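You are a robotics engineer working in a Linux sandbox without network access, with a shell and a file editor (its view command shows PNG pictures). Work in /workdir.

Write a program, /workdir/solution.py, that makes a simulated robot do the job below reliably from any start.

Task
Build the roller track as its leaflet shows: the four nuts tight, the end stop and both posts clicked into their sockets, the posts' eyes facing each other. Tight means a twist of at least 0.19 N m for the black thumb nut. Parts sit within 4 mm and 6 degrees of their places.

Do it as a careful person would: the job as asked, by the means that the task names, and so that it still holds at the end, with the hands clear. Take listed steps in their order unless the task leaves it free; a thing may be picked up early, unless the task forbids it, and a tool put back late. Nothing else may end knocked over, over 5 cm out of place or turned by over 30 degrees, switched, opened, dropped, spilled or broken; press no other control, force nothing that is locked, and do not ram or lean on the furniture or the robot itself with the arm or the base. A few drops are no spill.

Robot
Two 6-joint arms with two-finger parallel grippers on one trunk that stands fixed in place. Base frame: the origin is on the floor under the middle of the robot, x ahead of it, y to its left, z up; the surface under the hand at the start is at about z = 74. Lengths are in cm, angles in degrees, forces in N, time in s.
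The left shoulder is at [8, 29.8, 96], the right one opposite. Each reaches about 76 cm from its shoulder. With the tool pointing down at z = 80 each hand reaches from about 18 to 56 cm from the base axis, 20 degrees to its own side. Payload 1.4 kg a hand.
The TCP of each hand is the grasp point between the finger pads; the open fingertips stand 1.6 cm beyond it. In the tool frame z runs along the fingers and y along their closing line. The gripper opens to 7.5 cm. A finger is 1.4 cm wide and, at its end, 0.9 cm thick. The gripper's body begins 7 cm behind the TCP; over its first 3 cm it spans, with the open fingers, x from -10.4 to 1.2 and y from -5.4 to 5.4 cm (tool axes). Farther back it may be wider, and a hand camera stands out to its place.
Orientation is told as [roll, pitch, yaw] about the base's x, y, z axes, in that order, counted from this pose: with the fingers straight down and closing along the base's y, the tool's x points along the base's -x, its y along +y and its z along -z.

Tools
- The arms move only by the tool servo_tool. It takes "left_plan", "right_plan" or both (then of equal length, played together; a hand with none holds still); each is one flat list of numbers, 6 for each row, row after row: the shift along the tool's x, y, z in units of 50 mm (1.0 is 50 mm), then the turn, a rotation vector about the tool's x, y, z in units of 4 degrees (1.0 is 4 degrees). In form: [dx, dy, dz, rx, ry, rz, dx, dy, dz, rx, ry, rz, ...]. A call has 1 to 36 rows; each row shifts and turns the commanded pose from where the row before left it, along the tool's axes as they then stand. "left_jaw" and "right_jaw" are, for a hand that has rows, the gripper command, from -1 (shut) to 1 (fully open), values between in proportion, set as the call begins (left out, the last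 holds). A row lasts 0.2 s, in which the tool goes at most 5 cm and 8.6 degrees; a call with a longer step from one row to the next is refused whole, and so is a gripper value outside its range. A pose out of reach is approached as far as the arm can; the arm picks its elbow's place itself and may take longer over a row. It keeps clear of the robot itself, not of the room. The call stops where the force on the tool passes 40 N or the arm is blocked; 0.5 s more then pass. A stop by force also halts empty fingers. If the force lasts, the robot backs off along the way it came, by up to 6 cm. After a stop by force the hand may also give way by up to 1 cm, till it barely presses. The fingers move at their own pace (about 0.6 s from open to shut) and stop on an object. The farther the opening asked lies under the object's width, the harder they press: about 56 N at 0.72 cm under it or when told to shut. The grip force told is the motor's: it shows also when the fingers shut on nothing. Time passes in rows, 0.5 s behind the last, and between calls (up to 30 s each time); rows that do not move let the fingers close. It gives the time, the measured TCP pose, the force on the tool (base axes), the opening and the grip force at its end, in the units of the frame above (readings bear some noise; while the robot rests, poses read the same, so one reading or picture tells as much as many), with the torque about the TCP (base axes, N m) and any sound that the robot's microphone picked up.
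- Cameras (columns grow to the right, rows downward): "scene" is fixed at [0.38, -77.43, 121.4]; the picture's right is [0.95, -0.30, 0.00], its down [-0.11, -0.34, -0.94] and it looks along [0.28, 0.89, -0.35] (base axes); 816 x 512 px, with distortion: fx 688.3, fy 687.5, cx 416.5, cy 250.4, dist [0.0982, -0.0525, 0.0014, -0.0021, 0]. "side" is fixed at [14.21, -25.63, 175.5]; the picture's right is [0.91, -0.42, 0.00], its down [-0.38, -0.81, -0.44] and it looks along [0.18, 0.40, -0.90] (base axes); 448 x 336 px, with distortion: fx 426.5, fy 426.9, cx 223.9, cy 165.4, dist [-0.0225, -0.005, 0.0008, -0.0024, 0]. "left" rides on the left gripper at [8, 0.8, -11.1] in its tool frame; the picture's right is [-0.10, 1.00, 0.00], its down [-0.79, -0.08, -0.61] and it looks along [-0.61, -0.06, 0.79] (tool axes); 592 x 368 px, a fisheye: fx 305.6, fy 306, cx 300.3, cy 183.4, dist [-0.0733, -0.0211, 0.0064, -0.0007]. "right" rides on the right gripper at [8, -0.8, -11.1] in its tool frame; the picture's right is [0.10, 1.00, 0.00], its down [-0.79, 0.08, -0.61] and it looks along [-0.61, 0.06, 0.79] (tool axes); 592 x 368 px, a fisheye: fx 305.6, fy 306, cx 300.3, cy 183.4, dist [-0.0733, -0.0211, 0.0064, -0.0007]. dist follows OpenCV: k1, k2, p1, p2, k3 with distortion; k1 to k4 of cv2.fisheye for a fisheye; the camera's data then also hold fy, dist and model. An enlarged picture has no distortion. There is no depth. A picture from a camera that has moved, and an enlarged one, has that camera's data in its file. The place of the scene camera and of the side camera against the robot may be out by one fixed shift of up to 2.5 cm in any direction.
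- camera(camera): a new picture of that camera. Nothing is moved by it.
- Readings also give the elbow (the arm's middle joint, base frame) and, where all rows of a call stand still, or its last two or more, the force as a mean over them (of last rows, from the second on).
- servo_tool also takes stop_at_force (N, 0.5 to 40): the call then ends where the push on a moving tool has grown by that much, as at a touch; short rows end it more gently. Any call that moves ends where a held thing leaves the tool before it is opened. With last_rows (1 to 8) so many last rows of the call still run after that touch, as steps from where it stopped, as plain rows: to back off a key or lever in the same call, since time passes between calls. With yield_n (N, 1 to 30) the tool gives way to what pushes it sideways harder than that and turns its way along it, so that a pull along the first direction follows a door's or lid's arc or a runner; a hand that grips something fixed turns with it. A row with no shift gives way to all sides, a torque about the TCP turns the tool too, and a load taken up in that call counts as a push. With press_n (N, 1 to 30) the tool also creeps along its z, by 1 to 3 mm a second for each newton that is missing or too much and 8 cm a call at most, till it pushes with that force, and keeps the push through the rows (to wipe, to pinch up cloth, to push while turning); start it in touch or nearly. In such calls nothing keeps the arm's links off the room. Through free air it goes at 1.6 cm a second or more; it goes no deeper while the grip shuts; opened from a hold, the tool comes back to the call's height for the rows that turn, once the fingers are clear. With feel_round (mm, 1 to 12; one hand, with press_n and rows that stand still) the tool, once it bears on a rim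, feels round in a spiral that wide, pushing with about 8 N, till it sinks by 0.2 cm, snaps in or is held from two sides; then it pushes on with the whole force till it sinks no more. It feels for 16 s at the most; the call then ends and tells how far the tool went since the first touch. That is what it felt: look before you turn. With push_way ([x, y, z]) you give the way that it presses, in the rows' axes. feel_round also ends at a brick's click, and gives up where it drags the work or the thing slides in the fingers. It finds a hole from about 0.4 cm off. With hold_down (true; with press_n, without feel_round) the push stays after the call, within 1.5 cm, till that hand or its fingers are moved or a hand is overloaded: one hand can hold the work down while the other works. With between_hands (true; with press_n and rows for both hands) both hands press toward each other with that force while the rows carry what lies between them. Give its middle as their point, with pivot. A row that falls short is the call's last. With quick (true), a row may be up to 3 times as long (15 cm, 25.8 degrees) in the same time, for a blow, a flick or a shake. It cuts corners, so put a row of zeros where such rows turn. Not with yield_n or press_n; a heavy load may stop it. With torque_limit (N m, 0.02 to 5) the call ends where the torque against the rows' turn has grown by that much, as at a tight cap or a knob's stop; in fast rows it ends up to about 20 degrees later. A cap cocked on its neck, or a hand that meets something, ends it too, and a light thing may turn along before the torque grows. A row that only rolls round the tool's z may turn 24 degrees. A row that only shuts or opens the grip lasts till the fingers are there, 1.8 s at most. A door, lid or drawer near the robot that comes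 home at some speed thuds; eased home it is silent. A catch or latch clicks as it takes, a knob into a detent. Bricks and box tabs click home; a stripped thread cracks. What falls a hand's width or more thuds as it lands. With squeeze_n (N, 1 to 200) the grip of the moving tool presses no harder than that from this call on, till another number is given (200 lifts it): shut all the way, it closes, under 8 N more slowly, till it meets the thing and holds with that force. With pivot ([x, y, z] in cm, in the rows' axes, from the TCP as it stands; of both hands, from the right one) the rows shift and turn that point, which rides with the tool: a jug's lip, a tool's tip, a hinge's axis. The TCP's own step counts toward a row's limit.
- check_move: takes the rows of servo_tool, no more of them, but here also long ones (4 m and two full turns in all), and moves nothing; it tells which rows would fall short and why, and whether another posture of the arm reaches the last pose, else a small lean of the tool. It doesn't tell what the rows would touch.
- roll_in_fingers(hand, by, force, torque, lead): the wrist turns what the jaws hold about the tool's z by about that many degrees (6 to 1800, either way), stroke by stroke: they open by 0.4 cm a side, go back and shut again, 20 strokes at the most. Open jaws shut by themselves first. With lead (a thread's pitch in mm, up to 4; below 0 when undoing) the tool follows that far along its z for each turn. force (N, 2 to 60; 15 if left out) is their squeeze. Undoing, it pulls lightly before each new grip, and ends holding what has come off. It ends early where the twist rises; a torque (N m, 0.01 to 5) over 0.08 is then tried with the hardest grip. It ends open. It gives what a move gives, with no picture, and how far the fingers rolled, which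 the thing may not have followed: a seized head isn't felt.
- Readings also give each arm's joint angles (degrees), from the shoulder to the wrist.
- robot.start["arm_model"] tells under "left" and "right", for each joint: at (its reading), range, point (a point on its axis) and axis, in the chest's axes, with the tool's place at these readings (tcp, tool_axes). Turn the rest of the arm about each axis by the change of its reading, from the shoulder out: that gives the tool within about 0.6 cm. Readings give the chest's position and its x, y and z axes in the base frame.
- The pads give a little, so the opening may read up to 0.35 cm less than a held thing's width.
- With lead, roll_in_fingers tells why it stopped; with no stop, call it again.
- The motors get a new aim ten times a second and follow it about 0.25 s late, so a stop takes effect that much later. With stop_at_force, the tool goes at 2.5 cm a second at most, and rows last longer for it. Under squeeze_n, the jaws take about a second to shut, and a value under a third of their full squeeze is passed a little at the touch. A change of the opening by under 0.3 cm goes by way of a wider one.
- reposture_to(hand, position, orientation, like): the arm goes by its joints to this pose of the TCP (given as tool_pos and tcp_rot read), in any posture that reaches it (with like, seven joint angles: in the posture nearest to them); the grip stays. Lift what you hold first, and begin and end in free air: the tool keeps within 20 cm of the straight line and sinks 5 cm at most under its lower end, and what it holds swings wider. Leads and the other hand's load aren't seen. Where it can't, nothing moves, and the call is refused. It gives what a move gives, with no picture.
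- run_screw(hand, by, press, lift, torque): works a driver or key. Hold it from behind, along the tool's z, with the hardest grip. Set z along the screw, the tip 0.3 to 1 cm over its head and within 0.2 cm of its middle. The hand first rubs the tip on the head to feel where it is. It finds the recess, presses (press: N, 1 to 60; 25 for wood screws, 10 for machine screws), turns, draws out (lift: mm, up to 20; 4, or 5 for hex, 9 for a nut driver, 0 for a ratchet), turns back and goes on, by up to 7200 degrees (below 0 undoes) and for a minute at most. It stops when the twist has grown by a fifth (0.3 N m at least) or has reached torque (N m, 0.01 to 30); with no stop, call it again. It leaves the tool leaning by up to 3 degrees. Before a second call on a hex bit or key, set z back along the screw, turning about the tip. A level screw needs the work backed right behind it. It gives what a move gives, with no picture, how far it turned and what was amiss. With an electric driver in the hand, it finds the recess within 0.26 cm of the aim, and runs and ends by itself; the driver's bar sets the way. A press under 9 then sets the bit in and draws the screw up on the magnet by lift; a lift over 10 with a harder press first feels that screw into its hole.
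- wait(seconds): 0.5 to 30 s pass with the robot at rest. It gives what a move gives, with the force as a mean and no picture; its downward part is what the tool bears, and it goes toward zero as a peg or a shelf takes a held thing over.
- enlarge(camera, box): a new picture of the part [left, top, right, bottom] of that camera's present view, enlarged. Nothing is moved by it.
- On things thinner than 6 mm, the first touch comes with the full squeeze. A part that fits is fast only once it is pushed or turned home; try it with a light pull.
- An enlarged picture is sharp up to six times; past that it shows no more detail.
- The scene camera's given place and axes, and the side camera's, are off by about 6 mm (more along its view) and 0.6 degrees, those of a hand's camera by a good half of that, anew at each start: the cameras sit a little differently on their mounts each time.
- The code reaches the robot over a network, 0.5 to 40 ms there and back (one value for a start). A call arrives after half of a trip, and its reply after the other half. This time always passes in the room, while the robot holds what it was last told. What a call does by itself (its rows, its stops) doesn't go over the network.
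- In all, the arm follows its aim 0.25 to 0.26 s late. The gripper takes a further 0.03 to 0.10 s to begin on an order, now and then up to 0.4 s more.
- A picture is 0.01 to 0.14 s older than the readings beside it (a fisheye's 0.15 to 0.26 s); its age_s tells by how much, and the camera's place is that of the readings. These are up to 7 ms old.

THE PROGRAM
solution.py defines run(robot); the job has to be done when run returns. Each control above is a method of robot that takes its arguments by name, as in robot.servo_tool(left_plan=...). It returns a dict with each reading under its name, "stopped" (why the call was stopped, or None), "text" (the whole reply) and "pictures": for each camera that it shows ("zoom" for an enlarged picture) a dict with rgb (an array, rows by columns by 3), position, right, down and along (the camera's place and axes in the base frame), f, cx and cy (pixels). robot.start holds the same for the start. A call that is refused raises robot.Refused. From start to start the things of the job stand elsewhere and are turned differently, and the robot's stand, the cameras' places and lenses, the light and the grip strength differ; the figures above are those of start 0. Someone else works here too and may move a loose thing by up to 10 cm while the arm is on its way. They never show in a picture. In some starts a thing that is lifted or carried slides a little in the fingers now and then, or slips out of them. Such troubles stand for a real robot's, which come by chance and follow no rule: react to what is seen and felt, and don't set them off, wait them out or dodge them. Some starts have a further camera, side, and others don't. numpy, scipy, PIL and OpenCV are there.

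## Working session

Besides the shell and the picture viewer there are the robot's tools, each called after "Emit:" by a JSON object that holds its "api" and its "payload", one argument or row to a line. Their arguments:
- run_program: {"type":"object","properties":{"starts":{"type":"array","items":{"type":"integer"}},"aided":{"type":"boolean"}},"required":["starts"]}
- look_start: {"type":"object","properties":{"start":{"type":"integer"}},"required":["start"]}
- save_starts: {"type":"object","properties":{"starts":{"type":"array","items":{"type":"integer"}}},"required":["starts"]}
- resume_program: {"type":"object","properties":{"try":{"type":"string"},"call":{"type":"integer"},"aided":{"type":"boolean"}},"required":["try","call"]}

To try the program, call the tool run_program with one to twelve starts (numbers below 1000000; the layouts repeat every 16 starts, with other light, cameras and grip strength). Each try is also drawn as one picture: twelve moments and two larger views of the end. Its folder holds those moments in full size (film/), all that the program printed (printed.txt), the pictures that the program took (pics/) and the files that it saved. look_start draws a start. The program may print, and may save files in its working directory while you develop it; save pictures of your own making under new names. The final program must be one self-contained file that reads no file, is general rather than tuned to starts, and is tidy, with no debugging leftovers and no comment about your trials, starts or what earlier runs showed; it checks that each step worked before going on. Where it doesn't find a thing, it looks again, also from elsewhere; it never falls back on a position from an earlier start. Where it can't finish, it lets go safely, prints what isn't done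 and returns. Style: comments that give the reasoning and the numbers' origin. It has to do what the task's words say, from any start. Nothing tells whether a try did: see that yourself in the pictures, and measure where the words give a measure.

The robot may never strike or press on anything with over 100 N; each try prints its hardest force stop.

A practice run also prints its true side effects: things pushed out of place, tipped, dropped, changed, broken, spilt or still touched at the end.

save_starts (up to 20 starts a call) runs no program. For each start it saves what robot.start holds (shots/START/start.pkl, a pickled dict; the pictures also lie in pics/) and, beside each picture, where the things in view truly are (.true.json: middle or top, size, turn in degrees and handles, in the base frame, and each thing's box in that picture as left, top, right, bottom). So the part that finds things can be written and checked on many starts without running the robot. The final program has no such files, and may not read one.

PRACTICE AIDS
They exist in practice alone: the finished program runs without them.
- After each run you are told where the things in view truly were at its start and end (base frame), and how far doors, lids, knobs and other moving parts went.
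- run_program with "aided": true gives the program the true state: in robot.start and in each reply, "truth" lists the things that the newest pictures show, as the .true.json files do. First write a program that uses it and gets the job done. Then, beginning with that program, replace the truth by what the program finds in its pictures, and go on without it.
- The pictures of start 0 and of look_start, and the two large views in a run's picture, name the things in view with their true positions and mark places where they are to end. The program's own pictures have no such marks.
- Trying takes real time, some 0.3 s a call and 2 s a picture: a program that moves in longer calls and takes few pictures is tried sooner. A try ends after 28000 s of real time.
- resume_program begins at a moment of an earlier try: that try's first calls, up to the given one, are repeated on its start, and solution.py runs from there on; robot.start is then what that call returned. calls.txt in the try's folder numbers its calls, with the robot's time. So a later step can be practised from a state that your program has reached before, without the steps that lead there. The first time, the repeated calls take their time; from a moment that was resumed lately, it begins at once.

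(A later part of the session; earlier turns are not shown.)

```bash
cd /workdir; cat src/40_arm.py
```

```text
# --------------------------------------------------------------------------------------------------------------- arms
# Link lengths and ranges are those of robot.start["arm_model"], with all joints counted from the upright upper arm
# and the hanging hand: swing, shoulder, elbow, wrist pitch, wrist roll, hand turn.

LOWEST, HIGHEST = np.array([-148, -88, -66, -178, -88, -118]), np.array([148, 118, 85, -2, 88, 118])
UPPER_ARM, FOREARM, WRIST = 26.4, (24.5, 0, 6), 7.4
DOWN = Ry(180)
HAND = shift(-4.4, 0, -16.63) @ DOWN
# How far a joint's aim must lead before friction lets it go: some three quarters of what slow to-and-fro moves show,
# since too much lead makes corrections overshoot.
SLACK = np.array([0.03, 0.15, 0.06, 0.35, 0.35, 0.42])
LASH = np.array([0.13, 0.04, 0.02, 0.04, 0.07, 0.05])  # how far pictures show each link to trail its motor's reading


def hand_pose(x, y, z, yaw=0.0, pitch=0.0):
    """Fingers down, the camera behind them as seen along yaw; a negative pitch leans the fingertips forward."""
    return shift(x, y, z) @ Rz(yaw) @ Ry(pitch) @ DOWN


def picture_pose(picture):
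    u, _, v = np.linalg.svd(np.c_[picture["right"], picture["down"], picture["along"]])
    M = shift(*picture["position"])
    M[:3, :3] = u @ v
    return M


def chain(q):
    """The tool's pose from the foot of the arm."""
    return (Rz(q[0]) @ shift(2) @ Ry(q[1]) @ shift(z=UPPER_ARM) @ Ry(q[2]) @ shift(*FOREARM)
            @ Ry(q[3]) @ shift(z=-WRIST) @ Rx(q[4]) @ Rz(q[5]) @ HAND)


def joints(M):
    """The inverse of chain, elbow up. Beyond reach the elbow comes out past its stop."""
    E = M @ inv(HAND)
    p = E[:3, 3]
    swing = np.degrees(np.arctan2(p[1], p[0]))
    R = Rz(-swing) @ E
    pitch = np.arctan2(R[0, 2], R[2, 2])
    roll, spin = np.arcsin(np.clip(-R[1, 2], -1, 1)), np.arctan2(R[1, 0], R[1, 1])
    out, up = np.hypot(p[0], p[1]) - 2 + WRIST * np.sin(pitch), p[2] + WRIST * np.cos(pitch)
    a, b = UPPER_ARM, norm(FOREARM)
    cosine = (out ** 2 + up ** 2 - a * a - b * b) / (2 * a * b)
    bend = np.arccos(max(cosine, -1)) if cosine < 1 else 1 - cosine
    shoulder = np.arctan2(out, up) - np.arctan2(b * np.sin(bend), a + b * np.cos(bend))
    elbow = bend - np.arctan2(FOREARM[0], FOREARM[2])
    return np.r_[swing, np.degrees([shoulder, elbow, pitch - shoulder - elbow, roll, spin])]


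class Arm:
    """One arm in true coordinates: offsets turn the motors' readings into the joints' real angles.

    told is the tool's pose as it is read, counted from the told place of the arm's foot; base is the foot's true place.
    """

    def __init__(self, robot, side):
        self.robot, self.side = robot, side
        self.told_base = np.array(robot.start["chest position"]) + (6, 30 if side == "left" else -30, 0)
        self.base, self.offsets, self.errors = self.told_base, np.zeros(6), np.zeros(9)
        picture = robot.start["pictures"].get(side) or robot.camera(camera=side)["pictures"][side]
        self.lens = {key: picture[key] for key in ("f", "fy", "cx", "cy", "dist")}
        self.frame = picture["rgb"].shape[1::-1]
        self.read, self.lash, self.white = None, np.zeros(6), None
        self.note(robot.start)
        self.restart()
        self.first = self.q
        self.told_mount = inv(shift(*self.told_base) @ self.told) @ picture_pose(picture)
        self.mount = self.told_mount
        self.held = None
        self.grip = None  # the held thing's pose in the tool frame

    def correct(self, errors):
        """Takes six joint offsets and a small shift. In its first posture the tool's place is read about right."""
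        self.goal = self.goal + errors[:6] - self.offsets
        self.errors, self.offsets = errors, errors[:6]
        self.base = self.told_base + (chain(self.first) - chain(self.first + self.offsets))[:3, 3] + errors[6:]

    def forward(self, q):
        return shift(*self.base) @ chain(q)

    def inverse(self, M):
        return joints(shift(*-self.base) @ M)

    def margin(self, q):
        """Degrees to the nearest joint stop."""
        return np.minimum(q - self.offsets - LOWEST, HIGHEST - q + self.offsets).min()

    def note(self, reply):
        self.told = shift(*(reply[self.side + "_tool_pos"] - self.told_base))
        self.told[:3, :3] = Rotation.from_euler("xyz", reply[self.side + "_tcp_rot"], degrees=True).as_matrix()
        self.told = self.told @ DOWN
        before, self.read = self.read, joints(self.told)
        if before is not None:
            self.lash = np.clip(self.lash + before - self.read, -LASH, LASH)
        self.width = reply[self.side + "_width"]
        self.reply = reply

    @property
    def q(self):
        return self.read + self.lash + self.offsets

    @property
    def pose(self):
        return self.forward(self.q)

    def restart(self):
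        """After a stop the robot takes up its aim from where the arm stands."""
        self.aim, self.goal, self.slack, self.bias = self.told, self.q, -self.lash, np.zeros(6)

    def play(self, path, rest=3, width=None, **options):
        """Runs through joint angles, one row each, and tells whether it got to the end."""
        rows = []
        for q in path:
            self.slack = np.clip(self.slack + 6 * (q - self.goal), -SLACK - LASH, SLACK + LASH)
            self.goal = q
            aim = chain(q - self.offsets + self.slack + self.bias)
            x = twist(inv(self.aim) @ aim)
            parts = int(max(norm(x[:3]) / 4.8, norm(x[3:]) / 8.3)) + 1  # a row takes 5 cm and 8.6 degrees at most
            for M in [self.aim @ step(x * (i + 1) / parts) for i in range(parts)]:
                rows.append(twist(inv(self.aim) @ M) / (5, 5, 5, 4, 4, 4))
                self.aim = M
        rows += [np.zeros(6)] * rest
        if width is not None:
            options[self.side + "_jaw"] = float(np.clip(width / 3.75 - 1, -1, 1))
        for i in range(0, len(rows), 36):
            self.note(self.robot.servo_tool(**{self.side + "_plan": np.ravel(rows[i:i + 36]).tolist()}, **options))
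            if self.reply["stopped"] or "as far as the arm can" in self.reply["text"]:
                self.restart()
                return False
        return True

    def line(self, A, B, pace=1.0):
        """Joint angles along a straight line, in steps of pace cm or three times as many degrees."""
        x = twist(inv(A) @ B)
        n = int(max(norm(x[:3]), norm(x[3:]) / 3) / pace) + 1
        return [self.inverse(A @ step(x * (i + 1) / n)) for i in range(n)]

    def slide(self, M, pace=1.0, **options):
        path = self.line(self.forward(self.goal), M, pace)
        if min(map(self.margin, path)) < -3:
            raise Trouble("a move is out of reach")
        return self.play(path, **options)

    def jaws(self, width, rest=4, **options):
        self.play([], rest, width, **options)

    def bodies(self, M, width):
        return gripper(M, width, SOLID_FINGERS) + [(CAMERA, M)]

    def raised(self, q, floor):
        """The posture near q in which hand and load are above floor(points); at long reach it draws in and leans."""
        for _ in range(12):
            M = self.forward(q)
            P = [apply(W, solid.corners) for solid, W in self.bodies(M, 6)]
            P = np.vstack(P + ([apply(M @ self.grip, self.held.solid.bounds)] if self.held else []))
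            lack = np.max(floor(P) - P[:, 2])
            if lack < 0.05:
                break
            M = shift(z=min(lack, 3)) @ M
            inward = shift(*apply(Rz(q[0]), (-0.3, 0, 0)))
            for _ in range(20):
                if self.inverse(M)[2] > min(q[2], LOWEST[2] + 12):
                    break
                M = inward @ M
            q = self.inverse(M)
            q[3] = min(q[3], HIGHEST[3] + self.offsets[3] - 3)
        return q

    def travel(self, M, floor, rest=4, **options):
        """Goes up, across above floor, and down to M."""
        start, end = self.goal, self.inverse(M)
        if self.margin(end) < -3:
            raise Trouble("a place is out of reach")
        a, b = self.raised(start, floor), self.raised(end, floor)
        way = [start] + self.line(self.forward(start), self.forward(a), 2)
        way += [self.raised(a + (b - a) * t, floor) for t in np.linspace(0, 1, 13)[1:]]
        way = np.array(way + self.line(self.forward(b), M, 2))
        moves = np.array([twist(inv(self.forward(p)) @ self.forward(q)) for p, q in zip(way, way[1:])])
        rows = np.r_[0, np.cumsum(np.maximum(norm(moves[:, :3]) / 3.5, norm(moves[:, 3:]) / 7.5) + 1e-6)]
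        n = int(rows[-1]) + 3  # easing in and out takes a row at each end
        speed = np.minimum(np.minimum(np.arange(n) + 1, n - np.arange(n)), 3)
        at = np.cumsum(speed) / speed.sum() * rows[-1]
        self.bias = np.zeros(6)
        if not self.play(np.array([np.interp(at, rows, joint) for joint in way.T]).T, rest, **options):
            raise Trouble("the arm was stopped on its way: %s" % (self.reply["stopped"] or "out of reach"))

    def nudge(self, M, point=(0, 0, 0), sharp=0.25, **options):
        """One corrective step from where the arm is read to be toward M.

        Wrist joints that are within sharp degrees stay where friction holds them, and the stiff first three joints
        bring that point of the tool frame to its place.
        """
        now, q, place = self.q, self.inverse(M), apply(M, point)
        q[3:] = np.where(abs(q - now) < sharp, now, q)[3:]
        here = apply(self.forward(q), point)
        J = np.array([apply(self.forward(q + 0.1 * e), point) - here for e in np.eye(6)[:3]]).T / 0.1
        q[:3] += np.linalg.solve(J.T @ J + 1e-4 * np.eye(3), J.T @ (place - here))
        self.bias, self.goal = np.clip(self.bias + self.goal - now, -3, 3), now
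        return self.play([q], **options)

    def settle(self, M, point=(0, 0, 0), within=0.08, sharp=0.4):
        for _ in range(5):
            if norm(apply(self.pose, point) - apply(M, point)) < within and abs(self.inverse(M) - self.q)[3:].max() < 1.5 * sharp:
                break
            self.nudge(M, point, sharp)

    def zoom(self, u, v, half):
        """An undistorted picture of the square about the direction (u, v, 1) of the hand camera."""
        lens = self.lens
        ends = np.array([[[u - half, v], [u + half, v]]], float)
        K = np.array([[lens["f"], 0, lens["cx"]], [0, lens["fy"], lens["cy"]], [0, 0, 1]], float)
        x, y = cv2.fisheye.distortPoints(ends, K, np.array(lens["dist"][:4], float))[0].T
        middle = np.clip(y.mean(), 6, self.frame[1] - 6)  # a flat box is filled out to a square, even past the frame
        frame = [max(x[0], 0), middle - 5, min(x[1], self.frame[0]), middle + 5]
        return View(self, self.robot.enlarge(camera=self.side, box=[int(round(b)) for b in frame])["pictures"]["zoom"])

    def look(self, points, spare=1.0):
        """A picture of these points, and of spare cm round them."""
        P = apply(inv(self.pose @ self.mount), points)
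        depth = np.maximum(P[:, 2:], 4)
        low, high = ((P[:, :2] - spare) / depth).min(0), ((P[:, :2] + spare) / depth).max(0)
        low, high = np.clip(low, (-1, -1.4), (0.6, 0)), np.clip(high, (-0.6, -1), (1, 0.35))  # the palm hides v > 0.35
        middle = np.maximum((low + high) / 2, (-1, -0.64))
        return self.zoom(*middle, np.clip(np.r_[middle - low, high - middle].max(), 0.14, 0.85))
```

```bash
cd /workdir; cat src/50_survey.py; cat src/60_plan.py; cat src/70_hands.py
```

```text
# -------------------------------------------------------------------------------------------------------- calibration

LANDMARKS = ("bed", "full tray", "full rack")
LOOSE = {"rail": 2, "stop": 1, "sender": 1, "nut": 4, "reflector": 1}
POSTS = ("reflector", "sender")


def sight(kind, view, guess=None):
    """Where a big thing stands before the camera: (kind, view, pose in the camera's frame, covariance), or None."""
    guesses = [guess] if guess is not None else candidates(kind, [view], lambda P: P[:, 0] < 72, 2, spread=0.5)
    fits = [Fit([Thing(kind, M)], [view], (2, 2, 2, 4, 4, 4), (1.5, 1, 0.6, 0.3, 0.15, 0.08)) for M in guesses]
    fit = max(fits, key=lambda f: f.score, default=None)
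    if fit is None or fit.score < 0.58 or fit.count < 200:
        return None
    # Besides the fit's own error, play and flex put the hand some 0.08 cm and 0.15 degrees off in each posture.
    tool = inv(fit.pose) @ view.tool
    J = np.array([twist(tool @ step(e) @ inv(tool)) for e in np.diag(np.repeat([0.08, 0.15], 3))]).T
    return kind, view, inv(view.pose) @ fit.pose, 4 * np.linalg.inv(fit.information + 1e-3 * np.eye(6)) + J @ J.T


def calibrate(arms, sightings):
    """Sets each arm's joint offsets so that the landmarks stand level and still. Returns their poses."""
    kinds = sorted({kind for kind, _, _, _ in sightings})
    roots = [np.linalg.cholesky(np.linalg.inv(cover)).T for _, _, _, cover in sightings]
    first = {kind: view.pose @ N for kind, view, N, _ in sightings}
    doubt = np.array([0.3, 0.6, 0.9, 4, 1.5, 3.5, 0.15, 0.15, 0.2])  # the wrist has most of the error that the task tells of

    def unpack(x):
        arms[0].correct(x[:9].copy())
        arms[1].correct(x[9:18].copy())
        return {kind: shift(a, b, TABLE) @ Rz(c) for kind, (a, b, c) in zip(kinds, x[18:].reshape(-1, 3))}

    def errors(x):
        places = unpack(x)
        out = [x[:18] / np.tile(doubt, 2)]
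        for (kind, view, N, _), root in zip(sightings, roots):
            D = inv(view.pose @ N) @ places[kind]
            out.append(root @ twist(D @ Rz(180) if D[0, 0] < 0 and LOOKS[kind][0] == 180 else D))
        return np.concatenate(out)

    x = np.concatenate([arm.errors for arm in arms] + [[*first[kind][:2, 3], heading(first[kind])] for kind in kinds])
    result = least_squares(errors, least_squares(errors, x, max_nfev=4).x, loss="cauchy", f_scale=3, max_nfev=8)
    places = unpack(result.x)
    LOG("calib", *[a.errors for a in arms], "res", norm(result.fun[18:].reshape(-1, 6)).round(1))
    return places


# -------------------------------------------------------------------------------------------------------------- scene

class Scene:
    """The two arms and what is known of the table."""

    def __init__(self, robot):
        self.arms = [Arm(robot, side) for side in ("left", "right")]
        self.things, self.views, self.sightings, self.places = [], [], [], {}
        self.bed = self.leaflet = None

    def others(self, *left_out):
        return [thing for thing in self.things if thing not in left_out]

    def floor(self, P):
        """The height to travel at: 3 cm over the posts, the tallest parts, and as far from the leaflet."""
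        height = np.full(len(P), 12.4)
        if self.leaflet:
            x, y, _ = apply(inv(self.leaflet.pose), P).T
            height = np.maximum(height, np.minimum((x + 5.5) * np.sqrt(3), 30) * (abs(y - 13.7) < 25))
        return TABLE + height

    def park(self, arm):
        side = np.sign(arm.base[1])
        M = hand_pose(24, 43.5 * side, 98, 35 * side)  # drawn in and to its own side, out of the other arm's way
        if norm(arm.pose[:3, 3] - M[:3, 3]) > 4:
            arm.travel(M, self.floor)

    def go(self, arm, M, **options):
        self.park(self.arms[arm is self.arms[0]])
        arm.travel(M, self.floor, **options)

    def overlook(self, arm, place, yaw=0.0, height=22.0):
        """Takes the camera as nearly over a place as the arm allows, seen along yaw from the arm's foot."""
        swing = np.degrees(np.arctan2(*(place - arm.base)[1::-1]))
        for back in range(40):
            M = shift(place[0], place[1], TABLE + height) @ Rz(swing) @ shift(-back) @ Ry(-min(back, 16)) @ Rz(yaw)
            M = M @ shift(3) @ DOWN
            if arm.margin(arm.inverse(M)) > 6:
                return self.go(arm, M, width=7.5)
        raise Trouble("no arm's posture looks at a place")

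    def note_landmarks(self, view):
        self.views.append(view)
        for kind in LANDMARKS:
            guess = self.places.get(kind)
            if guess is None or shown(view, SOLIDS[kind], guess) > 0.4:
                seen = guess is not None and sight(kind, view, guess) or sight(kind, view)
                self.sightings += [seen] if seen else []
        if self.sightings and self.sightings[-1][1] is view:
            self.places = calibrate(self.arms, self.sightings)

    def check_camera(self, arm):
        """Finds how the camera sits, from the fingers; if the background hides their edges it waits for another."""
        if arm.mount is arm.told_mount:
            views = []
            for width in (1.0, 6.0):
                arm.jaws(width)
                views.append(arm.zoom(0, 0.05, 0.4))
            mount = find_mount(arm, views)
            arm.mount = arm.mount if mount is None else mount

    def survey(self):
        """Each hand looks over its half of the table, and from two sides at a landmark to tell its joints apart."""
        for arm in self.arms:
            side = np.sign(arm.base[1])
            for x, y, pitch in ((37, 10, -5), (47, 11, -16), (50, 34, -16), (37, 34, -5)):
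                self.go(arm, hand_pose(x, y * side, 98, 0, pitch), width=7.5)
                view = arm.zoom(0, -0.52, 0.85)
                self.check_camera(arm)
                self.note_landmarks(view)
            arm.white = np.median([view.white for view in self.views[-4:]], 0)
            if self.places:
                near = min(self.places.values(), key=lambda M: norm(M[:3, 3] - arm.base - (25, 0, 0)))[:3, 3]
                for yaw in (-75, 75):
                    self.overlook(arm, near, yaw)
                    self.note_landmarks(arm.look(near + box(pair(12), pair(12), (0, 4)), 0))
        for arm, y in itertools.product(self.arms, (22, 0, 48)):
            if len(self.places) < len(LANDMARKS):
                self.overlook(arm, np.array([45, y * np.sign(arm.base[1]), TABLE]))
                self.note_landmarks(arm.zoom(0, -0.52, 0.85))
        if len(self.places) < len(LANDMARKS):
            raise Trouble("not found: " + ", ".join(kind for kind in LANDMARKS if kind not in self.places))
        self.bed, tray, rack = (Thing(kind.split()[-1], self.places[kind]) for kind in LANDMARKS)
        self.things = [self.bed, tray, rack] + [Thing("plate", rack.pose @ M) for M in IN_RACK]
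        self.things += [Thing("roller", tray.pose @ M) for M in IN_TRAY]
        fits = [Fit([Thing("leaflet", M)], self.views, (1, 1, 0.3, 0.3, 2, 3), (1.5, 1, 0.5, 0.25), self.things)
                for M in candidates("leaflet", self.views, lambda P: P[:, 0] > 45, 3, Rz(-40), 0.4)]
        best = max(fits, key=lambda fit: fit.score, default=None)
        if best and best.score > 0.35:
            self.leaflet = Thing("leaflet", level(best.pose))
            self.things.append(self.leaflet)
        LOG("leaflet", [round(f.score, 2) for f in fits])
        for kind, count in LOOSE.items():
            self.gather(kind, count)
        self.map_clutter()
        self.views, self.sightings = [], []

    def vacant(self, P, others, gap=0.5):
        """Which places on the table are before the leaflet and clear of the other things."""
        free = np.full(len(P), True)
        if self.leaflet:
            x, y, _ = apply(inv(self.leaflet.pose), P).T
            free = (x < -2) & (x > -55) & (abs(y - 13.7) < 45)  # the bench is 50 cm deep there, the kit's share 70 wide
        for thing in others:
            near = np.flatnonzero(free & (norm(P - thing.middle) < thing.solid.radius + gap + 1))
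            if len(near):
                free[near] = thing.solid.gap(apply(inv(thing.pose), P[near] + (0, 0, 0.3))) > gap
        return free

    def gather(self, kind, count):
        """Adds the things of a kind. A doubtful one is looked at from close by; if none is left, from more places."""
        more = [(x, y, yaw) for yaw in (0, 60) for x, y in itertools.product((52, 30), (-8, 18, -30, 42))]
        rejected = []
        while count:
            ranked = sorted((vouch(kind, self.views, M, self.things) for M in candidates(
                kind, self.views, lambda P: self.vacant(P, self.things + rejected), count + 5, spread=0.15)),
                key=lambda found: -found[0])
            LOG(kind, [(round(float(s), 2), M[:2, 3].round()) for s, M in ranked[:count + 2]])
            for score, M in ranked:
                if count and score > 0.2 and self.vacant(M[None, :3, 3], self.things)[0]:
                    if score < 0.42 or kind in POSTS:
                        self.views.append(self.close_view(Thing(kind, M).bounds))
                        score, M = vouch(kind, self.views[-1:], M, self.things)
                        LOG("  close", score)
                    thing = Thing(kind, M)
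                    if kind in POSTS and score >= 0.42:
                        thing.pose = eye_forward(thing, self.views, self.things)
                    (self.things if score >= 0.42 else rejected).append(thing)
                    count -= score >= 0.42
            if count and not more:
                raise Trouble("not found: " + kind)
            for _ in range(2 if count else 0):
                x, y, yaw = more.pop(0)
                self.views.append(self.close_view(np.array([[x, y, TABLE]]), yaw, 15))

    def close_view(self, points, yaw=0.0, spare=3.0):
        arm = min(self.arms, key=lambda a: norm(points.mean(0) - a.base))
        self.overlook(arm, points.mean(0), yaw, 17)
        return arm.look(points, spare)

    def map_clutter(self):
        """Points over the table that no view shows against bare table, and that no known thing explains."""
        P = box(np.arange(14, 80, 0.5), np.arange(-48, 56, 0.5), [TABLE + 1.5])
        for view in self.views:
            at, seen = lookup(view, apply(inv(view.pose), P))
            P = P[~seen | (view.colour("pale")[at] < 128)]
        self.clutter = P[self.vacant(P - (0, 0, 1.5), [t for t in self.things if t is not self.leaflet], 1.0)]


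# ----------------------------------------------------------------------------------------------------------- planning

class Part:
    """How a kind of part is handled.

    The fingers close across width, along its y turned by one of yaws, with the TCP at height and at one of the
    offsets along the fingers' breadth. They may come askew by up to roll or swivel, for the part to right itself as
    they shut. It first meets its seat entry above it, and finds its way in when it is no more than play aside.
    """

    def __init__(self, width, opening, height, yaws, turns, entry, play, offsets=(0,), roll=0, swivel=0):
        self.width, self.opening, self.height, self.yaws, self.turns = width, opening, height, yaws, turns
        self.entry, self.play, self.offsets, self.roll, self.swivel = entry, play, offsets, roll, swivel


ROUND = tuple(range(0, 360, 20))
PARTS = {
    "plate": Part(0.6, 2.6, 3.9, (0, 180), (0, 180), 4.6, 0.2, (0, 1.8, -1.8, 5.4, -5.4), roll=15),
    "roller": Part(2.0, 2.7, 0.7, (90, -90), (0, 180), 2.1, 0.17, (0, -1), roll=20),
    "rail": Part(1.6, 3.0, 1.8, (0, 180), (0, 180), 2.2, 0.12, (0, 3, -3, 6, -6, 9.5, -9.5), roll=30),
    "nut": Part(2.42, 3.8, 1.85, ROUND, ROUND, 1.0, 0.18),
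    "stop": Part(0.96, 3.0, 7.0, (90, -90), (0, 180), 0.8, 0.13, roll=10, swivel=30),
    "reflector": Part(1.94, 4.0, 7.9, (0, 90, 180, 270), (0,), 0.8, 0.13, roll=5, swivel=25),
}
PARTS["sender"] = PARTS["reflector"]
SEATS = {
    "plate": [shift(0, GAUGE * s, BED_TOP) for s in SIGNS],
    "roller": [shift(PITCH * i, 0, 4.4) for i in range(-2, 3)],
    "rail": [shift(0, GAUGE * s, PILLAR_TOP) for s in SIGNS],
    "nut": [shift(STUD_X * sx, GAUGE * sy, RAIL_TOP) for sx in SIGNS for sy in SIGNS],
    "stop": [shift(STUD_X, 0, BED_TOP)],
    "reflector": [shift(0, SOCKET_Y, BED_TOP) @ Rz(180)],
    "sender": [shift(0, -SOCKET_Y, BED_TOP)],
}


def clearance(bodies, things, least=1.5):
    """The narrowest gap between any of the (solid, pose) bodies and any of the things, up to least."""
    for (solid, M), thing in itertools.product(bodies, things):
        if norm(thing.middle - apply(M, solid.middle)) < solid.radius + thing.solid.radius + least:
            N = inv(thing.pose) @ M
            for a, P in ((thing.solid, apply(N, solid.points)), (solid, apply(inv(N), thing.solid.points))):
                P = P[((P > a.bounds[0] - 1.5) & (P < a.bounds[-1] + 1.5)).all(1)]
                least = min(least, a.gap(P).min()) if len(P) else least
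    return least


def grasps(kind):
    """Yields (cost, the tool's pose on the part as it comes, its pose on the part once that is held)."""
    part = PARTS[kind]
    askew = [(roll, 0) for roll in range(-part.roll, part.roll + 1, 5)]
    askew += [(0, s * share * part.swivel) for s in SIGNS for share in (0.5, 1) if part.swivel]
    for yaw, offset, pitch in itertools.product(part.yaws, part.offsets, (0, -6, -12, -18, -26, -34, -42, 8, 16, 24)):
        # Near the table a leaning fingertip must be higher by what its corner dips.
        low = kind in ("rail", "nut")
        at = Rz(yaw) @ shift(offset, 0, part.height + low * (0.6 * abs(np.sin(np.radians(pitch))) - TIP))
        hand = Ry(pitch) @ shift(z=TIP * low) @ DOWN
        for roll, swivel in askew:
            cost = abs(pitch) / 25 + abs(offset) / 10 + abs(roll) / (40 if kind == "roller" else 8) + abs(swivel) / 20
            dip = low * abs(np.sin(np.radians(roll))) * (part.width / 2 + 0.4)
            yield cost, shift(z=dip) @ at @ Rz(swivel) @ Rx(roll) @ hand, at @ hand


class Plan:
    """An arm, its pose on the part to pick it, and the pose in which the part is to be set down."""

    def __init__(self, cost, arm, pick, hold, goal):
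        self.cost, self.arm, self.pick, self.hold, self.goal = cost, arm, pick, hold, goal


class Planner(Scene):
    def strain(self, arm, *poses):
        """A cost for coming near a joint's stop, where there is little room to correct."""
        margin = min(arm.margin(arm.inverse(M)) for M in poses)
        return np.inf if margin < 3 else max(14 - margin, 0) / 6

    def crowding(self, arm, thing, poses, width):
        """A cost for the hand's nearness to other things and to the table at these poses."""
        bodies = [body for M in poses for body in arm.bodies(M, width)]
        gap = clearance(bodies, self.others(thing))
        low = min(apply(M, solid.corners)[:, 2].min() for solid, M in bodies if solid in (PALM, CAMERA))
        if gap < 0.1 or low < TABLE + 1:
            return np.inf
        near = self.clutter[norm(self.clutter - poses[0][:3, 3]) < 16]
        unknown = min([solid.gap(apply(inv(M), near)).min() for solid, M in bodies[:4] if len(near)] + [1.0])
        return 2 * (1.5 - gap) ** 2 + 2 * (1 - max(unknown, 0))

    def picks(self, thing, arms):
        """The ways to take hold of a thing that the arms reach, cheapest first."""
        found = []
        for arm, (cost, pick, hold) in itertools.product(arms, grasps(thing.kind)):
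            M = thing.pose @ pick
            cost += self.strain(arm, M)
            if cost < np.inf:
                found.append(Plan(cost + self.strain(arm, M @ shift(z=-5)), arm, pick, hold, None))
        return sorted((plan for plan in found if plan.cost < np.inf), key=lambda plan: plan.cost)

    def room(self, thing, plan):
        M = thing.pose @ plan.pick
        return self.crowding(plan.arm, thing, [M, M @ shift(z=-2), M @ shift(z=-5)], PARTS[thing.kind].opening)

    def best_goal(self, thing, arm, hold, goals, bound=np.inf):
        """The cheapest of the goals for a part that is held so: (cost, goal)."""
        part, best = PARTS[thing.kind], (np.inf, None)
        ranked = [(cost + self.strain(arm, goal @ hold, shift(z=part.entry + 1.5) @ goal @ hold), goal) for cost, goal in goals]
        for cost, goal in sorted(ranked, key=lambda option: option[0]):
            if cost >= min(best[0], bound):
                break
            M = goal @ hold
            cost += self.crowding(arm, thing, [M, M @ shift(z=-2)], part.width + 0.7)
            best = min(best, (cost, goal), key=lambda option: option[0])
        return best

    def goals(self, kind, seat):
        """The poses in which a part fills its seat, with their costs."""
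        rolls = (0, -8, 8, -16, 16) if kind == "roller" else (0,)
        return [(abs(roll) / 40, self.bed.pose @ seat @ Rz(a) @ Ry(roll)) for a in PARTS[kind].turns for roll in rolls]

    def direct(self, thing, goals, arms, upright=False):
        """The cheapest way for one arm to take a thing to one of the goals, or None."""
        best, known = None, {}
        for plan in self.picks(thing, arms):
            bound = best.cost if best else np.inf
            if plan.cost >= bound:
                break
            key = (plan.arm.side, plan.hold.round(2).tobytes())
            if key not in known:
                known[key] = (np.inf, None) if upright and tilt(plan.hold) > 1 else self.best_goal(
                    thing, plan.arm, plan.hold, goals, bound - plan.cost)
            plan.cost, plan.goal = plan.cost + known[key][0], known[key][1]
            if plan.cost < bound:
                plan.cost += self.room(thing, plan)
                best = plan if plan.cost < bound else best
        return best


# ------------------------------------------------------------------------------------------------ taking and setting

class Hands(Planner):
    def refit(self, thing, view, doubt=0.4):
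        """Puts a resting thing where the view shows it; tells whether the view does."""
        spin = 0.1 if thing.kind == "nut" else 6 * doubt
        fit = Fit(thing.solid, [view], thing.pose, (doubt, doubt, 0.2, 0.4, 0.4, spin), (1.5 * doubt, 0.25, 0.1),
                  self.others(thing), level(thing.pose))
        LOG("refit", thing.kind, fit.moved, fit.score, fit.count)
        if fit.score < 0.4:
            return False
        thing.pose = fit.pose
        return True

    def see_bed(self, view):
        """Puts the bed, with all that is built on it, where the view shows it."""
        fit = Fit(self.bed.solid, [view], self.bed.pose, (0.3, 0.3, 0.2, 0.4, 0.4, 0.6), (0.4, 0.2, 0.08), self.others(self.bed))
        LOG("bed", fit.moved, fit.score, fit.count)
        if fit.score < 0.35:
            raise Trouble("the bed does not show where it was")
        self.bed.pose = fit.pose
        for thing in self.things:
            if thing.seat is not None:
                thing.pose = self.bed.pose @ thing.seat

    def see_grip(self, view, doubt=0.3):
        """Measures how the held thing sits in the fingers, which centre it and square it but for its pitch."""
        arm, thing = view.arm, view.arm.held
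        fit = Fit(thing.solid, [view], view.tool @ arm.grip, (doubt, 0.05, doubt, 0.6, 10 * doubt, 0.6),
                  (1.5 * doubt, 0.2, 0.08), self.others(thing), view.tool)
        LOG("grip", fit.moved, fit.score, fit.count, "sd", np.sqrt(np.diag(np.linalg.inv(fit.information + 1e-2 * np.eye(6)))))
        thing.pose = fit.pose
        arm.grip = inv(view.tool) @ fit.pose

    def pick(self, thing, plan):
        arm, part = plan.arm, PARTS[thing.kind]
        depth = thing.solid.bounds[-1, 2] - part.height + TIP  # how far the fingertips reach past its top
        self.go(arm, thing.pose @ plan.pick @ shift(z=-depth - 3.5), width=part.opening)
        if not self.refit(thing, arm.look(thing.bounds, 1.5)):
            raise Trouble("the %s does not show where it was" % thing.kind)
        M = thing.pose @ plan.pick @ shift(z=-depth - 0.6)
        arm.slide(M)
        arm.settle(M, (0, 0, TIP), 0.1, 0.8)
        self.refit(thing, arm.look(thing.bounds, 0.5), 0.15)
        M = thing.pose @ plan.pick
        arm.settle(M @ shift(z=-depth - 0.6), (0, 0, TIP), 0.1, 0.8)
        arm.slide(M, 0.7)
        LOG("down", twist(inv(M) @ arm.pose), arm.reply[arm.side + "_ft_force"])
        arm.jaws(0, 6, squeeze_n=40)
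        LOG("shut", arm.width, arm.reply[arm.side + "_grip_force"], twist(inv(M) @ arm.pose))
        if abs(arm.width - part.width + 0.1) > 0.35:
            raise Trouble("the fingers shut to %.1f cm on the %s" % (arm.width, thing.kind))
        arm.held, arm.grip = thing, inv(plan.hold)
        arm.slide(shift(z=2.5) @ M, 0.7)
        self.see_grip(arm.look(apply(arm.pose @ arm.grip, thing.solid.bounds), 0.5))

    def misfit(self, arm, goal):
        """How far the held part's ends are beside where they should be, and its turn from there."""
        N = inv(goal) @ arm.pose @ arm.grip
        P = arm.held.solid.bounds * (1, 1, 0)
        return norm((apply(N, P) - P)[:, :2]).max(), twist(N)

    def insert(self, arm, seat):
        thing, part = arm.held, PARTS[arm.held.kind]

        def tool(height):
            return self.bed.pose @ shift(z=height) @ seat @ inv(arm.grip)

        def look():
            view = arm.look(np.vstack([apply(self.bed.pose @ seat, thing.solid.bounds), self.bed.bounds[::2]]), 0.5)
            thing.pose = view.tool @ arm.grip
            self.see_bed(view)
            self.see_grip(view, 0.1)

        self.go(arm, tool(part.entry + 1.5))
        LOG("hover", twist(inv(tool(part.entry + 1.5)) @ arm.pose))
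        look()
        arm.slide(tool(part.entry + 0.35), 0.6)
        for _ in range(2):
            for _ in range(6):
                off, x = self.misfit(arm, self.bed.pose @ shift(z=part.entry + 0.35) @ seat)
                LOG("  off", off, x)
                if off < 0.5 * part.play and abs(x[2]) < 0.15:
                    break
                arm.nudge(tool(part.entry + 0.35), arm.grip[:3, 3])
            look()
        LOG("  off", *self.misfit(arm, self.bed.pose @ shift(z=part.entry + 0.35) @ seat))
        arm.slide(tool(max(part.entry - 0.6, 0)), 0.25)
        LOG("in", *self.misfit(arm, self.bed.pose @ seat), arm.reply[arm.side + "_ft_force"])
        arm.slide(tool(-0.2), 0.6)
        LOG("down", *self.misfit(arm, self.bed.pose @ seat), arm.reply[arm.side + "_ft_force"])
        look()
        LOG("seen", *self.misfit(arm, self.bed.pose @ seat))

    def release(self, arm):
        thing, part = arm.held, PARTS[arm.held.kind]
        thing.pose, arm.held = arm.pose @ arm.grip, None
        arm.jaws(part.width + 0.7)
        arm.slide(arm.forward(arm.goal) @ shift(z=-4), 0.8)
```

```bash
cd /workdir; cat dev/hooks.py dev/ck.sh dev/e2.py dev/e3.py dev/e4.py dev/off.py dev/v.py dev/d13.py dev/d17.py
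```

```text
# ==== development hooks (not part of the final program) ====
import pickle as _pk, os as _os, time as _time, glob as _glob, traceback as _tb
np.set_printoptions(suppress=True,precision=2,linewidth=200,legacy='1.25')
_LOG=open('log.txt','w',buffering=1) if not globals().get('OFFLINE') else None
_ARMS=[]; _NV=[0]; _SC=[]
def _clock(): return max([x.reply['clock'] for x in _ARMS] or [0])
def LOG(*a):
    print('[%.1f v%d]'%(_clock(),_NV[0]-1),*[('%.2f'%x if isinstance(x,float) else x) for x in a],file=_LOG)
_START=int(_os.getcwd().split('start')[-1].split('_')[0]) if 'start' in _os.getcwd() else 0
if not globals().get('OFFLINE'):
    _vi=View.__init__
    def _vinit(self,arm,picture):
        _vi(self,arm,picture); self.index=_NV[0]; _NV[0]+=1
        _os.makedirs('views',exist_ok=True)
        _pk.dump(dict(side=arm.side,width=arm.width,pic={**picture,'rgb':None},told_mount=arm.told_mount,mount=arm.mount,offsets=arm.offsets,base=arm.base,told_base=arm.told_base,first=arm.first,errors=arm.errors,lash=arm.lash,white=arm.white,clock=arm.reply['clock'],
                      held=arm.held and (arm.held.kind,arm.grip),hi=arm.held and _SC[0].things.index(arm.held),things=[(t.kind,t.pose) for t in (_SC[0].things if _SC else [])],seats=[t.seat for t in (_SC[0].things if _SC else [])]),open('views/%d.pkl'%self.index,'wb'))
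    View.__init__=_vinit
    _ai=Arm.__init__
    def _ainit(self,*a): _ai(self,*a); _ARMS.append(self)
    Arm.__init__=_ainit
    _si=Scene.__init__
    def _sinit(self,*a): _si(self,*a); _SC.append(self)
    Scene.__init__=_sinit
def CHECK(job,name):
    "pickles the job's state for resume_program"
    ts=job.things; ix=lambda t: ts.index(t) if t in ts else None
    st=dict(things=[dict(t.__dict__) for t in ts],bed=ix(job.bed),leaflet=ix(job.leaflet),
        arms=[{**{k:v for k,v in a.__dict__.items() if k not in('robot','held','reply')},'held':ix(a.held),'reply':{k:v for k,v in a.reply.items() if k!='pictures'}} for a in job.arms],
        extra={k:v for k,v in job.__dict__.items() if k not in('things','arms','views','sightings','bed','leaflet')},clock=_clock())
    _os.makedirs('/workdir/tmp/ck',exist_ok=True); _pk.dump(st,open('/workdir/tmp/ck/%d_%.2f.pkl'%(_START,_clock()),'wb')); _pk.dump(st,open('ck_%s.pkl'%name.replace(' ','_'),'wb')); LOG('CHECK',name,'cpu %.0f'%_time.process_time())
def RESTORE(cls,robot,st=None):
    if st is None:
        fs=_glob.glob('/workdir/tmp/ck/%d_*.pkl'%_START); t=lambda f: float(f.split('_')[-1][:-4]); f=min(fs,key=lambda f:abs(t(f)-robot.start['clock']))
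        st=_pk.load(open(f,'rb')); LOG('restored',f,robot.start['clock'])
    job=cls.__new__(cls); job.__dict__.update(st['extra']); job.views=[]; job.sightings=[]; job.things=[]; job.arms=[]
    for d in st['things']: t=Thing(d['kind'],d['pose']); t.__dict__.update(d); job.things.append(t)
    get=lambda i: None if i is None else job.things[i]
    job.bed,job.leaflet=get(st['bed']),get(st['leaflet'])
    for d in st['arms']: a=Arm.__new__(Arm); a.__dict__.update(d); a.robot=robot; a.held=get(d['held']); job.arms.append(a); _ARMS.append(a)
    _SC[:]=[job]; return job
def COMPARE(job):
    T=_pk.load(open('/workdir/tmp/truth.pkl','rb'))[_START%16]; o=''
    for t in job.things:
        c=[(norm(t.middle[:2]-m[:2]),(heading(t.pose)-y+180)%360-180) for n,m,y in T if t.kind in n.replace('reflector post','reflector')]
        if c: d,a=min(c); o+=' %s %.1f'%(t.kind[:3],d)+(' (%.0f)'%a if t.kind in POSTS else '')
    LOG('vs truth',o)
#!/bin/bash
# ck.sh run : checkpoints with their call numbers; makes them the current ones for RESTORE
python3 - "$1" <<'P'
import sys,glob,pickle,shutil,os
d=glob.glob('/workdir/runs/'+sys.argv[1]+'*')[0]; calls=[l.split() for l in open(d+'/calls.txt') if l[0].isdigit()]; s=d.split('start')[-1].split('_')[0]; o=[]
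for f in glob.glob('/workdir/tmp/ck/%s_*.pkl'%s): os.remove(f)
for f in glob.glob(d+'/ck_*.pkl'):
    t=pickle.load(open(f,'rb'))['clock']; shutil.copy(f,'/workdir/tmp/ck/%s_%.2f.pkl'%(s,t))
    c=[c for c in calls if abs(float(c[1])-t)<0.06]; o.append((t,os.path.basename(f)[3:-4],c[-1][0] if c else '?'))
print(os.path.basename(d),' '.join('%s:%s'%x[1:] for x in sorted(o)))
P
def run(robot):
    try:
        job=Scene(robot); job.survey(); COMPARE(job); CHECK(job,'survey')
    except Exception: LOG(_tb.format_exc())
def run(robot):
    try:
        if robot.start['clock']>1: job=RESTORE(Hands,robot)
        else: job=Hands(robot); job.survey(); COMPARE(job); CHECK(job,'survey')
        for kind in ('plate','roller'):
            for k,seat in enumerate(SEATS[kind]):
                if any(t.seat is not None and t.kind==kind and norm(t.seat[:3,3]-seat[:3,3])<1 for t in job.things): continue
                t0=_time.process_time()
                ps=[(job.direct(t,job.goals(kind,seat),job.arms[:1]),t) for t in job.things if t.kind==kind and t.seat is None]
                plan,thing=min([p for p in ps if p[0]],key=lambda p:p[0].cost)
                LOG('PLAN',kind,plan.cost,twist(inv(plan.hold)@plan.pick),twist(plan.hold@DOWN),_time.process_time()-t0)
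                job.pick(thing,plan); s=inv(job.bed.pose)@plan.goal
                job.insert(plan.arm,s); job.release(plan.arm); thing.seat=s; thing.pose=job.bed.pose@s
                v=plan.arm.look(thing.bounds); job.see_bed(v); job.refit(thing,v,.2)
                CHECK(job,'%s%d'%(kind,k))
                if kind=='roller' and k==1: return
    except Exception: LOG(_tb.format_exc())
def run(robot):
    try:
        job=RESTORE(Hands,robot); arm=job.arms[0]; rng=np.random.default_rng(1)
        M=job.bed.pose@shift(0,3.6,9.5)@Rz(180)@DOWN
        if arm.margin(arm.inverse(M))<5: M=M@Rz(180)
        job.go(arm,M,width=7.5); q0=arm.goal; rec=[]
        for i in range(44):
            q=q0+rng.uniform(-1,1,6)*[.4,.5,.6,.8,.8,.8]
            if i>=30: q=arm.goal+rng.uniform(-1,1,6)*[.1,.15,.2,.2,.2,.2]
            arm.play([q],3)
            v=arm.look(job.bed.bounds,.5); f=Fit(job.bed.solid,[v],job.bed.pose,(.5,.5,.5,1,1,1),(.6,.3,.15,.08),job.others(job.bed))
            if i==0: job.bed.pose=f.pose
            rec.append((q,arm.q,arm.inverse(job.bed.pose@inv(f.pose)@v.tool),f.score,arm.slack,twist(inv(v.tool)@job.bed.pose@inv(f.pose)@v.tool)))
        _pk.dump(rec,open('rec.pkl','wb'))
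    except Exception: LOG(_tb.format_exc())
import os; os.environ['OMP_NUM_THREADS']=os.environ['OPENBLAS_NUM_THREADS']='1'
import pickle,glob,time,sys,numpy as np,cv2
from show import tile,gam
OFFLINE=True
exec(compile(''.join(open(f).read() for f in sorted(glob.glob('/workdir/src/*.py'))),'src','exec'))
np.set_printoptions(suppress=True,precision=2,linewidth=200)
LOG=print
START=pickle.load(open('/workdir/shots/0/start.pkl','rb')); TRUTH=pickle.load(open('/workdir/tmp/truth.pkl','rb'))
class _R: start=START
def rundir(r): return glob.glob(f'/workdir/runs/{r}*')[0]
def load(r,idx=None,arms=None):
    d=rundir(r); fs=sorted(glob.glob(d+'/pics/*_zoom.png'),key=lambda f:int(os.path.basename(f).split('_')[0])); ms=sorted(int(os.path.basename(f)[:-4]) for f in glob.glob(d+'/views/*.pkl')); out=[]
    for i,f in zip(ms,fs[-len(ms):] if len(fs)>len(ms) else fs):
        if idx is not None and i not in idx: continue
        m=pickle.load(open(f'{d}/views/{i}.pkl','rb'))
        a=Arm(_R,m['side']) if arms is None else arms.setdefault(m['side'],Arm(_R,m['side']))
        for k in('told_mount','mount','offsets','base','width'): setattr(a,k,m[k])
        a.lash=m.get('lash',np.zeros(6)); a.white=m.get('white'); a.told_base=m.get('told_base',m['base']); a.first=m.get('first',a.first); a.errors=m.get('errors',a.errors)
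        v=View(a,{**m['pic'],'rgb':np.ascontiguousarray(cv2.imread(f)[:,:,::-1])}); v.meta=m; v.index=i
        v.things=[Thing(k,p) for k,p in m['things']]; out.append(v)
    return out
def draw(v,items=(),scale=1,g=0.8,label=None):
    im=cv2.resize(gam(v.rgb[:,:,::-1],g),None,fx=scale,fy=scale,interpolation=cv2.INTER_CUBIC if scale>1 else cv2.INTER_AREA)
    for t in items:
        m=Match(v,[t],0.05,items)
        if not len(m.P): continue
        w=m.hits(np.eye(4))
        for p,k in zip(m.px,w): cv2.circle(im,tuple(np.round(((p+.5)*scale-.5)*8).astype(int)),7,(0,255,0) if k>0.3 else (255,0,255),-1,cv2.LINE_AA,3)
    cv2.putText(im,label or str(v.index),(3,14),0,.5,(0,0,255),1,cv2.LINE_AA); return im
def job_from(run,name,cls=None):
    import off
    g=dict(globals()); g['OFFLINE']=True; exec(open('/workdir/dev/hooks.py').read(),g)
    j=g['RESTORE'](cls or Hands,None,pickle.load(open(rundir(run)+'/ck_%s.pkl'%name,'rb')))
    if not hasattr(j,'clutter'): j.clutter=np.zeros((0,3))
    return j
from off import *
# v.py run idx... : draws views with the things as known at that time (or from a checkpoint: -c name)
a=sys.argv[1:]; ck=None; sc=None; cols=None
if '-c' in a: i=a.index('-c'); ck=pickle.load(open(rundir(a[0])+'/ck_%s.pkl'%a[i+1],'rb')); del a[i:i+2]
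if '-s' in a: i=a.index('-s'); sc=float(a[i+1]); del a[i:i+2]
bare='-b' in a
if bare: a.remove('-b')
ims=[]
for v in load(a[0],list(map(int,a[1:]))):
    T=[Thing(d['kind'],d['pose']) for d in ck['things']] if ck else v.things
    if v.meta['held'] and not ck:
        k,g=v.meta['held']; h=min([t for t in T if t.kind==k],key=lambda t:norm(t.pose[:3,3]-(v.tool@g)[:3,3])) if v.meta.get('hi') is None else T[v.meta['hi']]; h.pose=v.tool@g
    ims.append(draw(v,[] if bare else T,sc or (1 if len(a)<6 else .66)))
tile(ims,2 if len(ims)<5 else 3)
from off import *
job=job_from('010_start27','survey')
for kind in PARTS:
    for t in [t for t in job.things if t.kind==kind]:
        t0=time.time(); p=job.direct(t,job.goals(kind,SEATS[kind][0]),job.arms,kind=='nut')
        print(kind,t.pose[:2,3],p and (round(p.cost,2),p.arm.side,twist(inv(p.hold)@p.pick)[3:],twist(p.hold@DOWN),p.arm.inverse(p.goal@p.hold).round()),'%.1fs'%(time.time()-t0))
from off import *
ims=[]
grid=[(a,b,0,0,0,0) for a in(0,-.9,.9) for b in(0,-.9,.9)]
for run,idx in (('011_start27',(34,42)),('011_start16',(34,))):
  for v in load(run,idx):
    T=v.things; G=[t for t in T if t.kind in('tray','roller') and norm(t.pose[:3,3]-T[1].pose[:3,3])<9]; t0=time.time()
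    f=best_fit(G,v,(.7,.7,.4,.5,.5,2),grid,T); print(f.x,f.score,f.count,time.time()-t0)
    for t in G: t.pose=f.move@t.pose
    r=min(G[1:],key=lambda t:norm(t.pose[:3,3]-v.tool[:3,3])); f=Fit([r],[v],(.1,.2,.1,.3,.1,.7),(.3,.15,.08),T); print('  ',f.x,f.score); r.pose=f.pose
    ims.append(draw(v,G,.66))
for run,idx in (('011_start27',(36,44)),('011_start16',(36,))):
  for v in load(run,idx):
    T=v.things; h=T[v.meta['hi']]; h.pose=v.tool@v.meta['held'][1]; t0=time.time()
    f=best_fit([h],v,(.3,.04,.3,.2,3,.25),[(a,0,b,0,0,0) for a in(0,-.4,.4) for b in(0,-.4,.4)],T,v.tool,.3); print(f.x,f.score,f.count,time.time()-t0); h.pose=f.pose
    ims.append(draw(v,[h],.66))
tile(ims,3)
```

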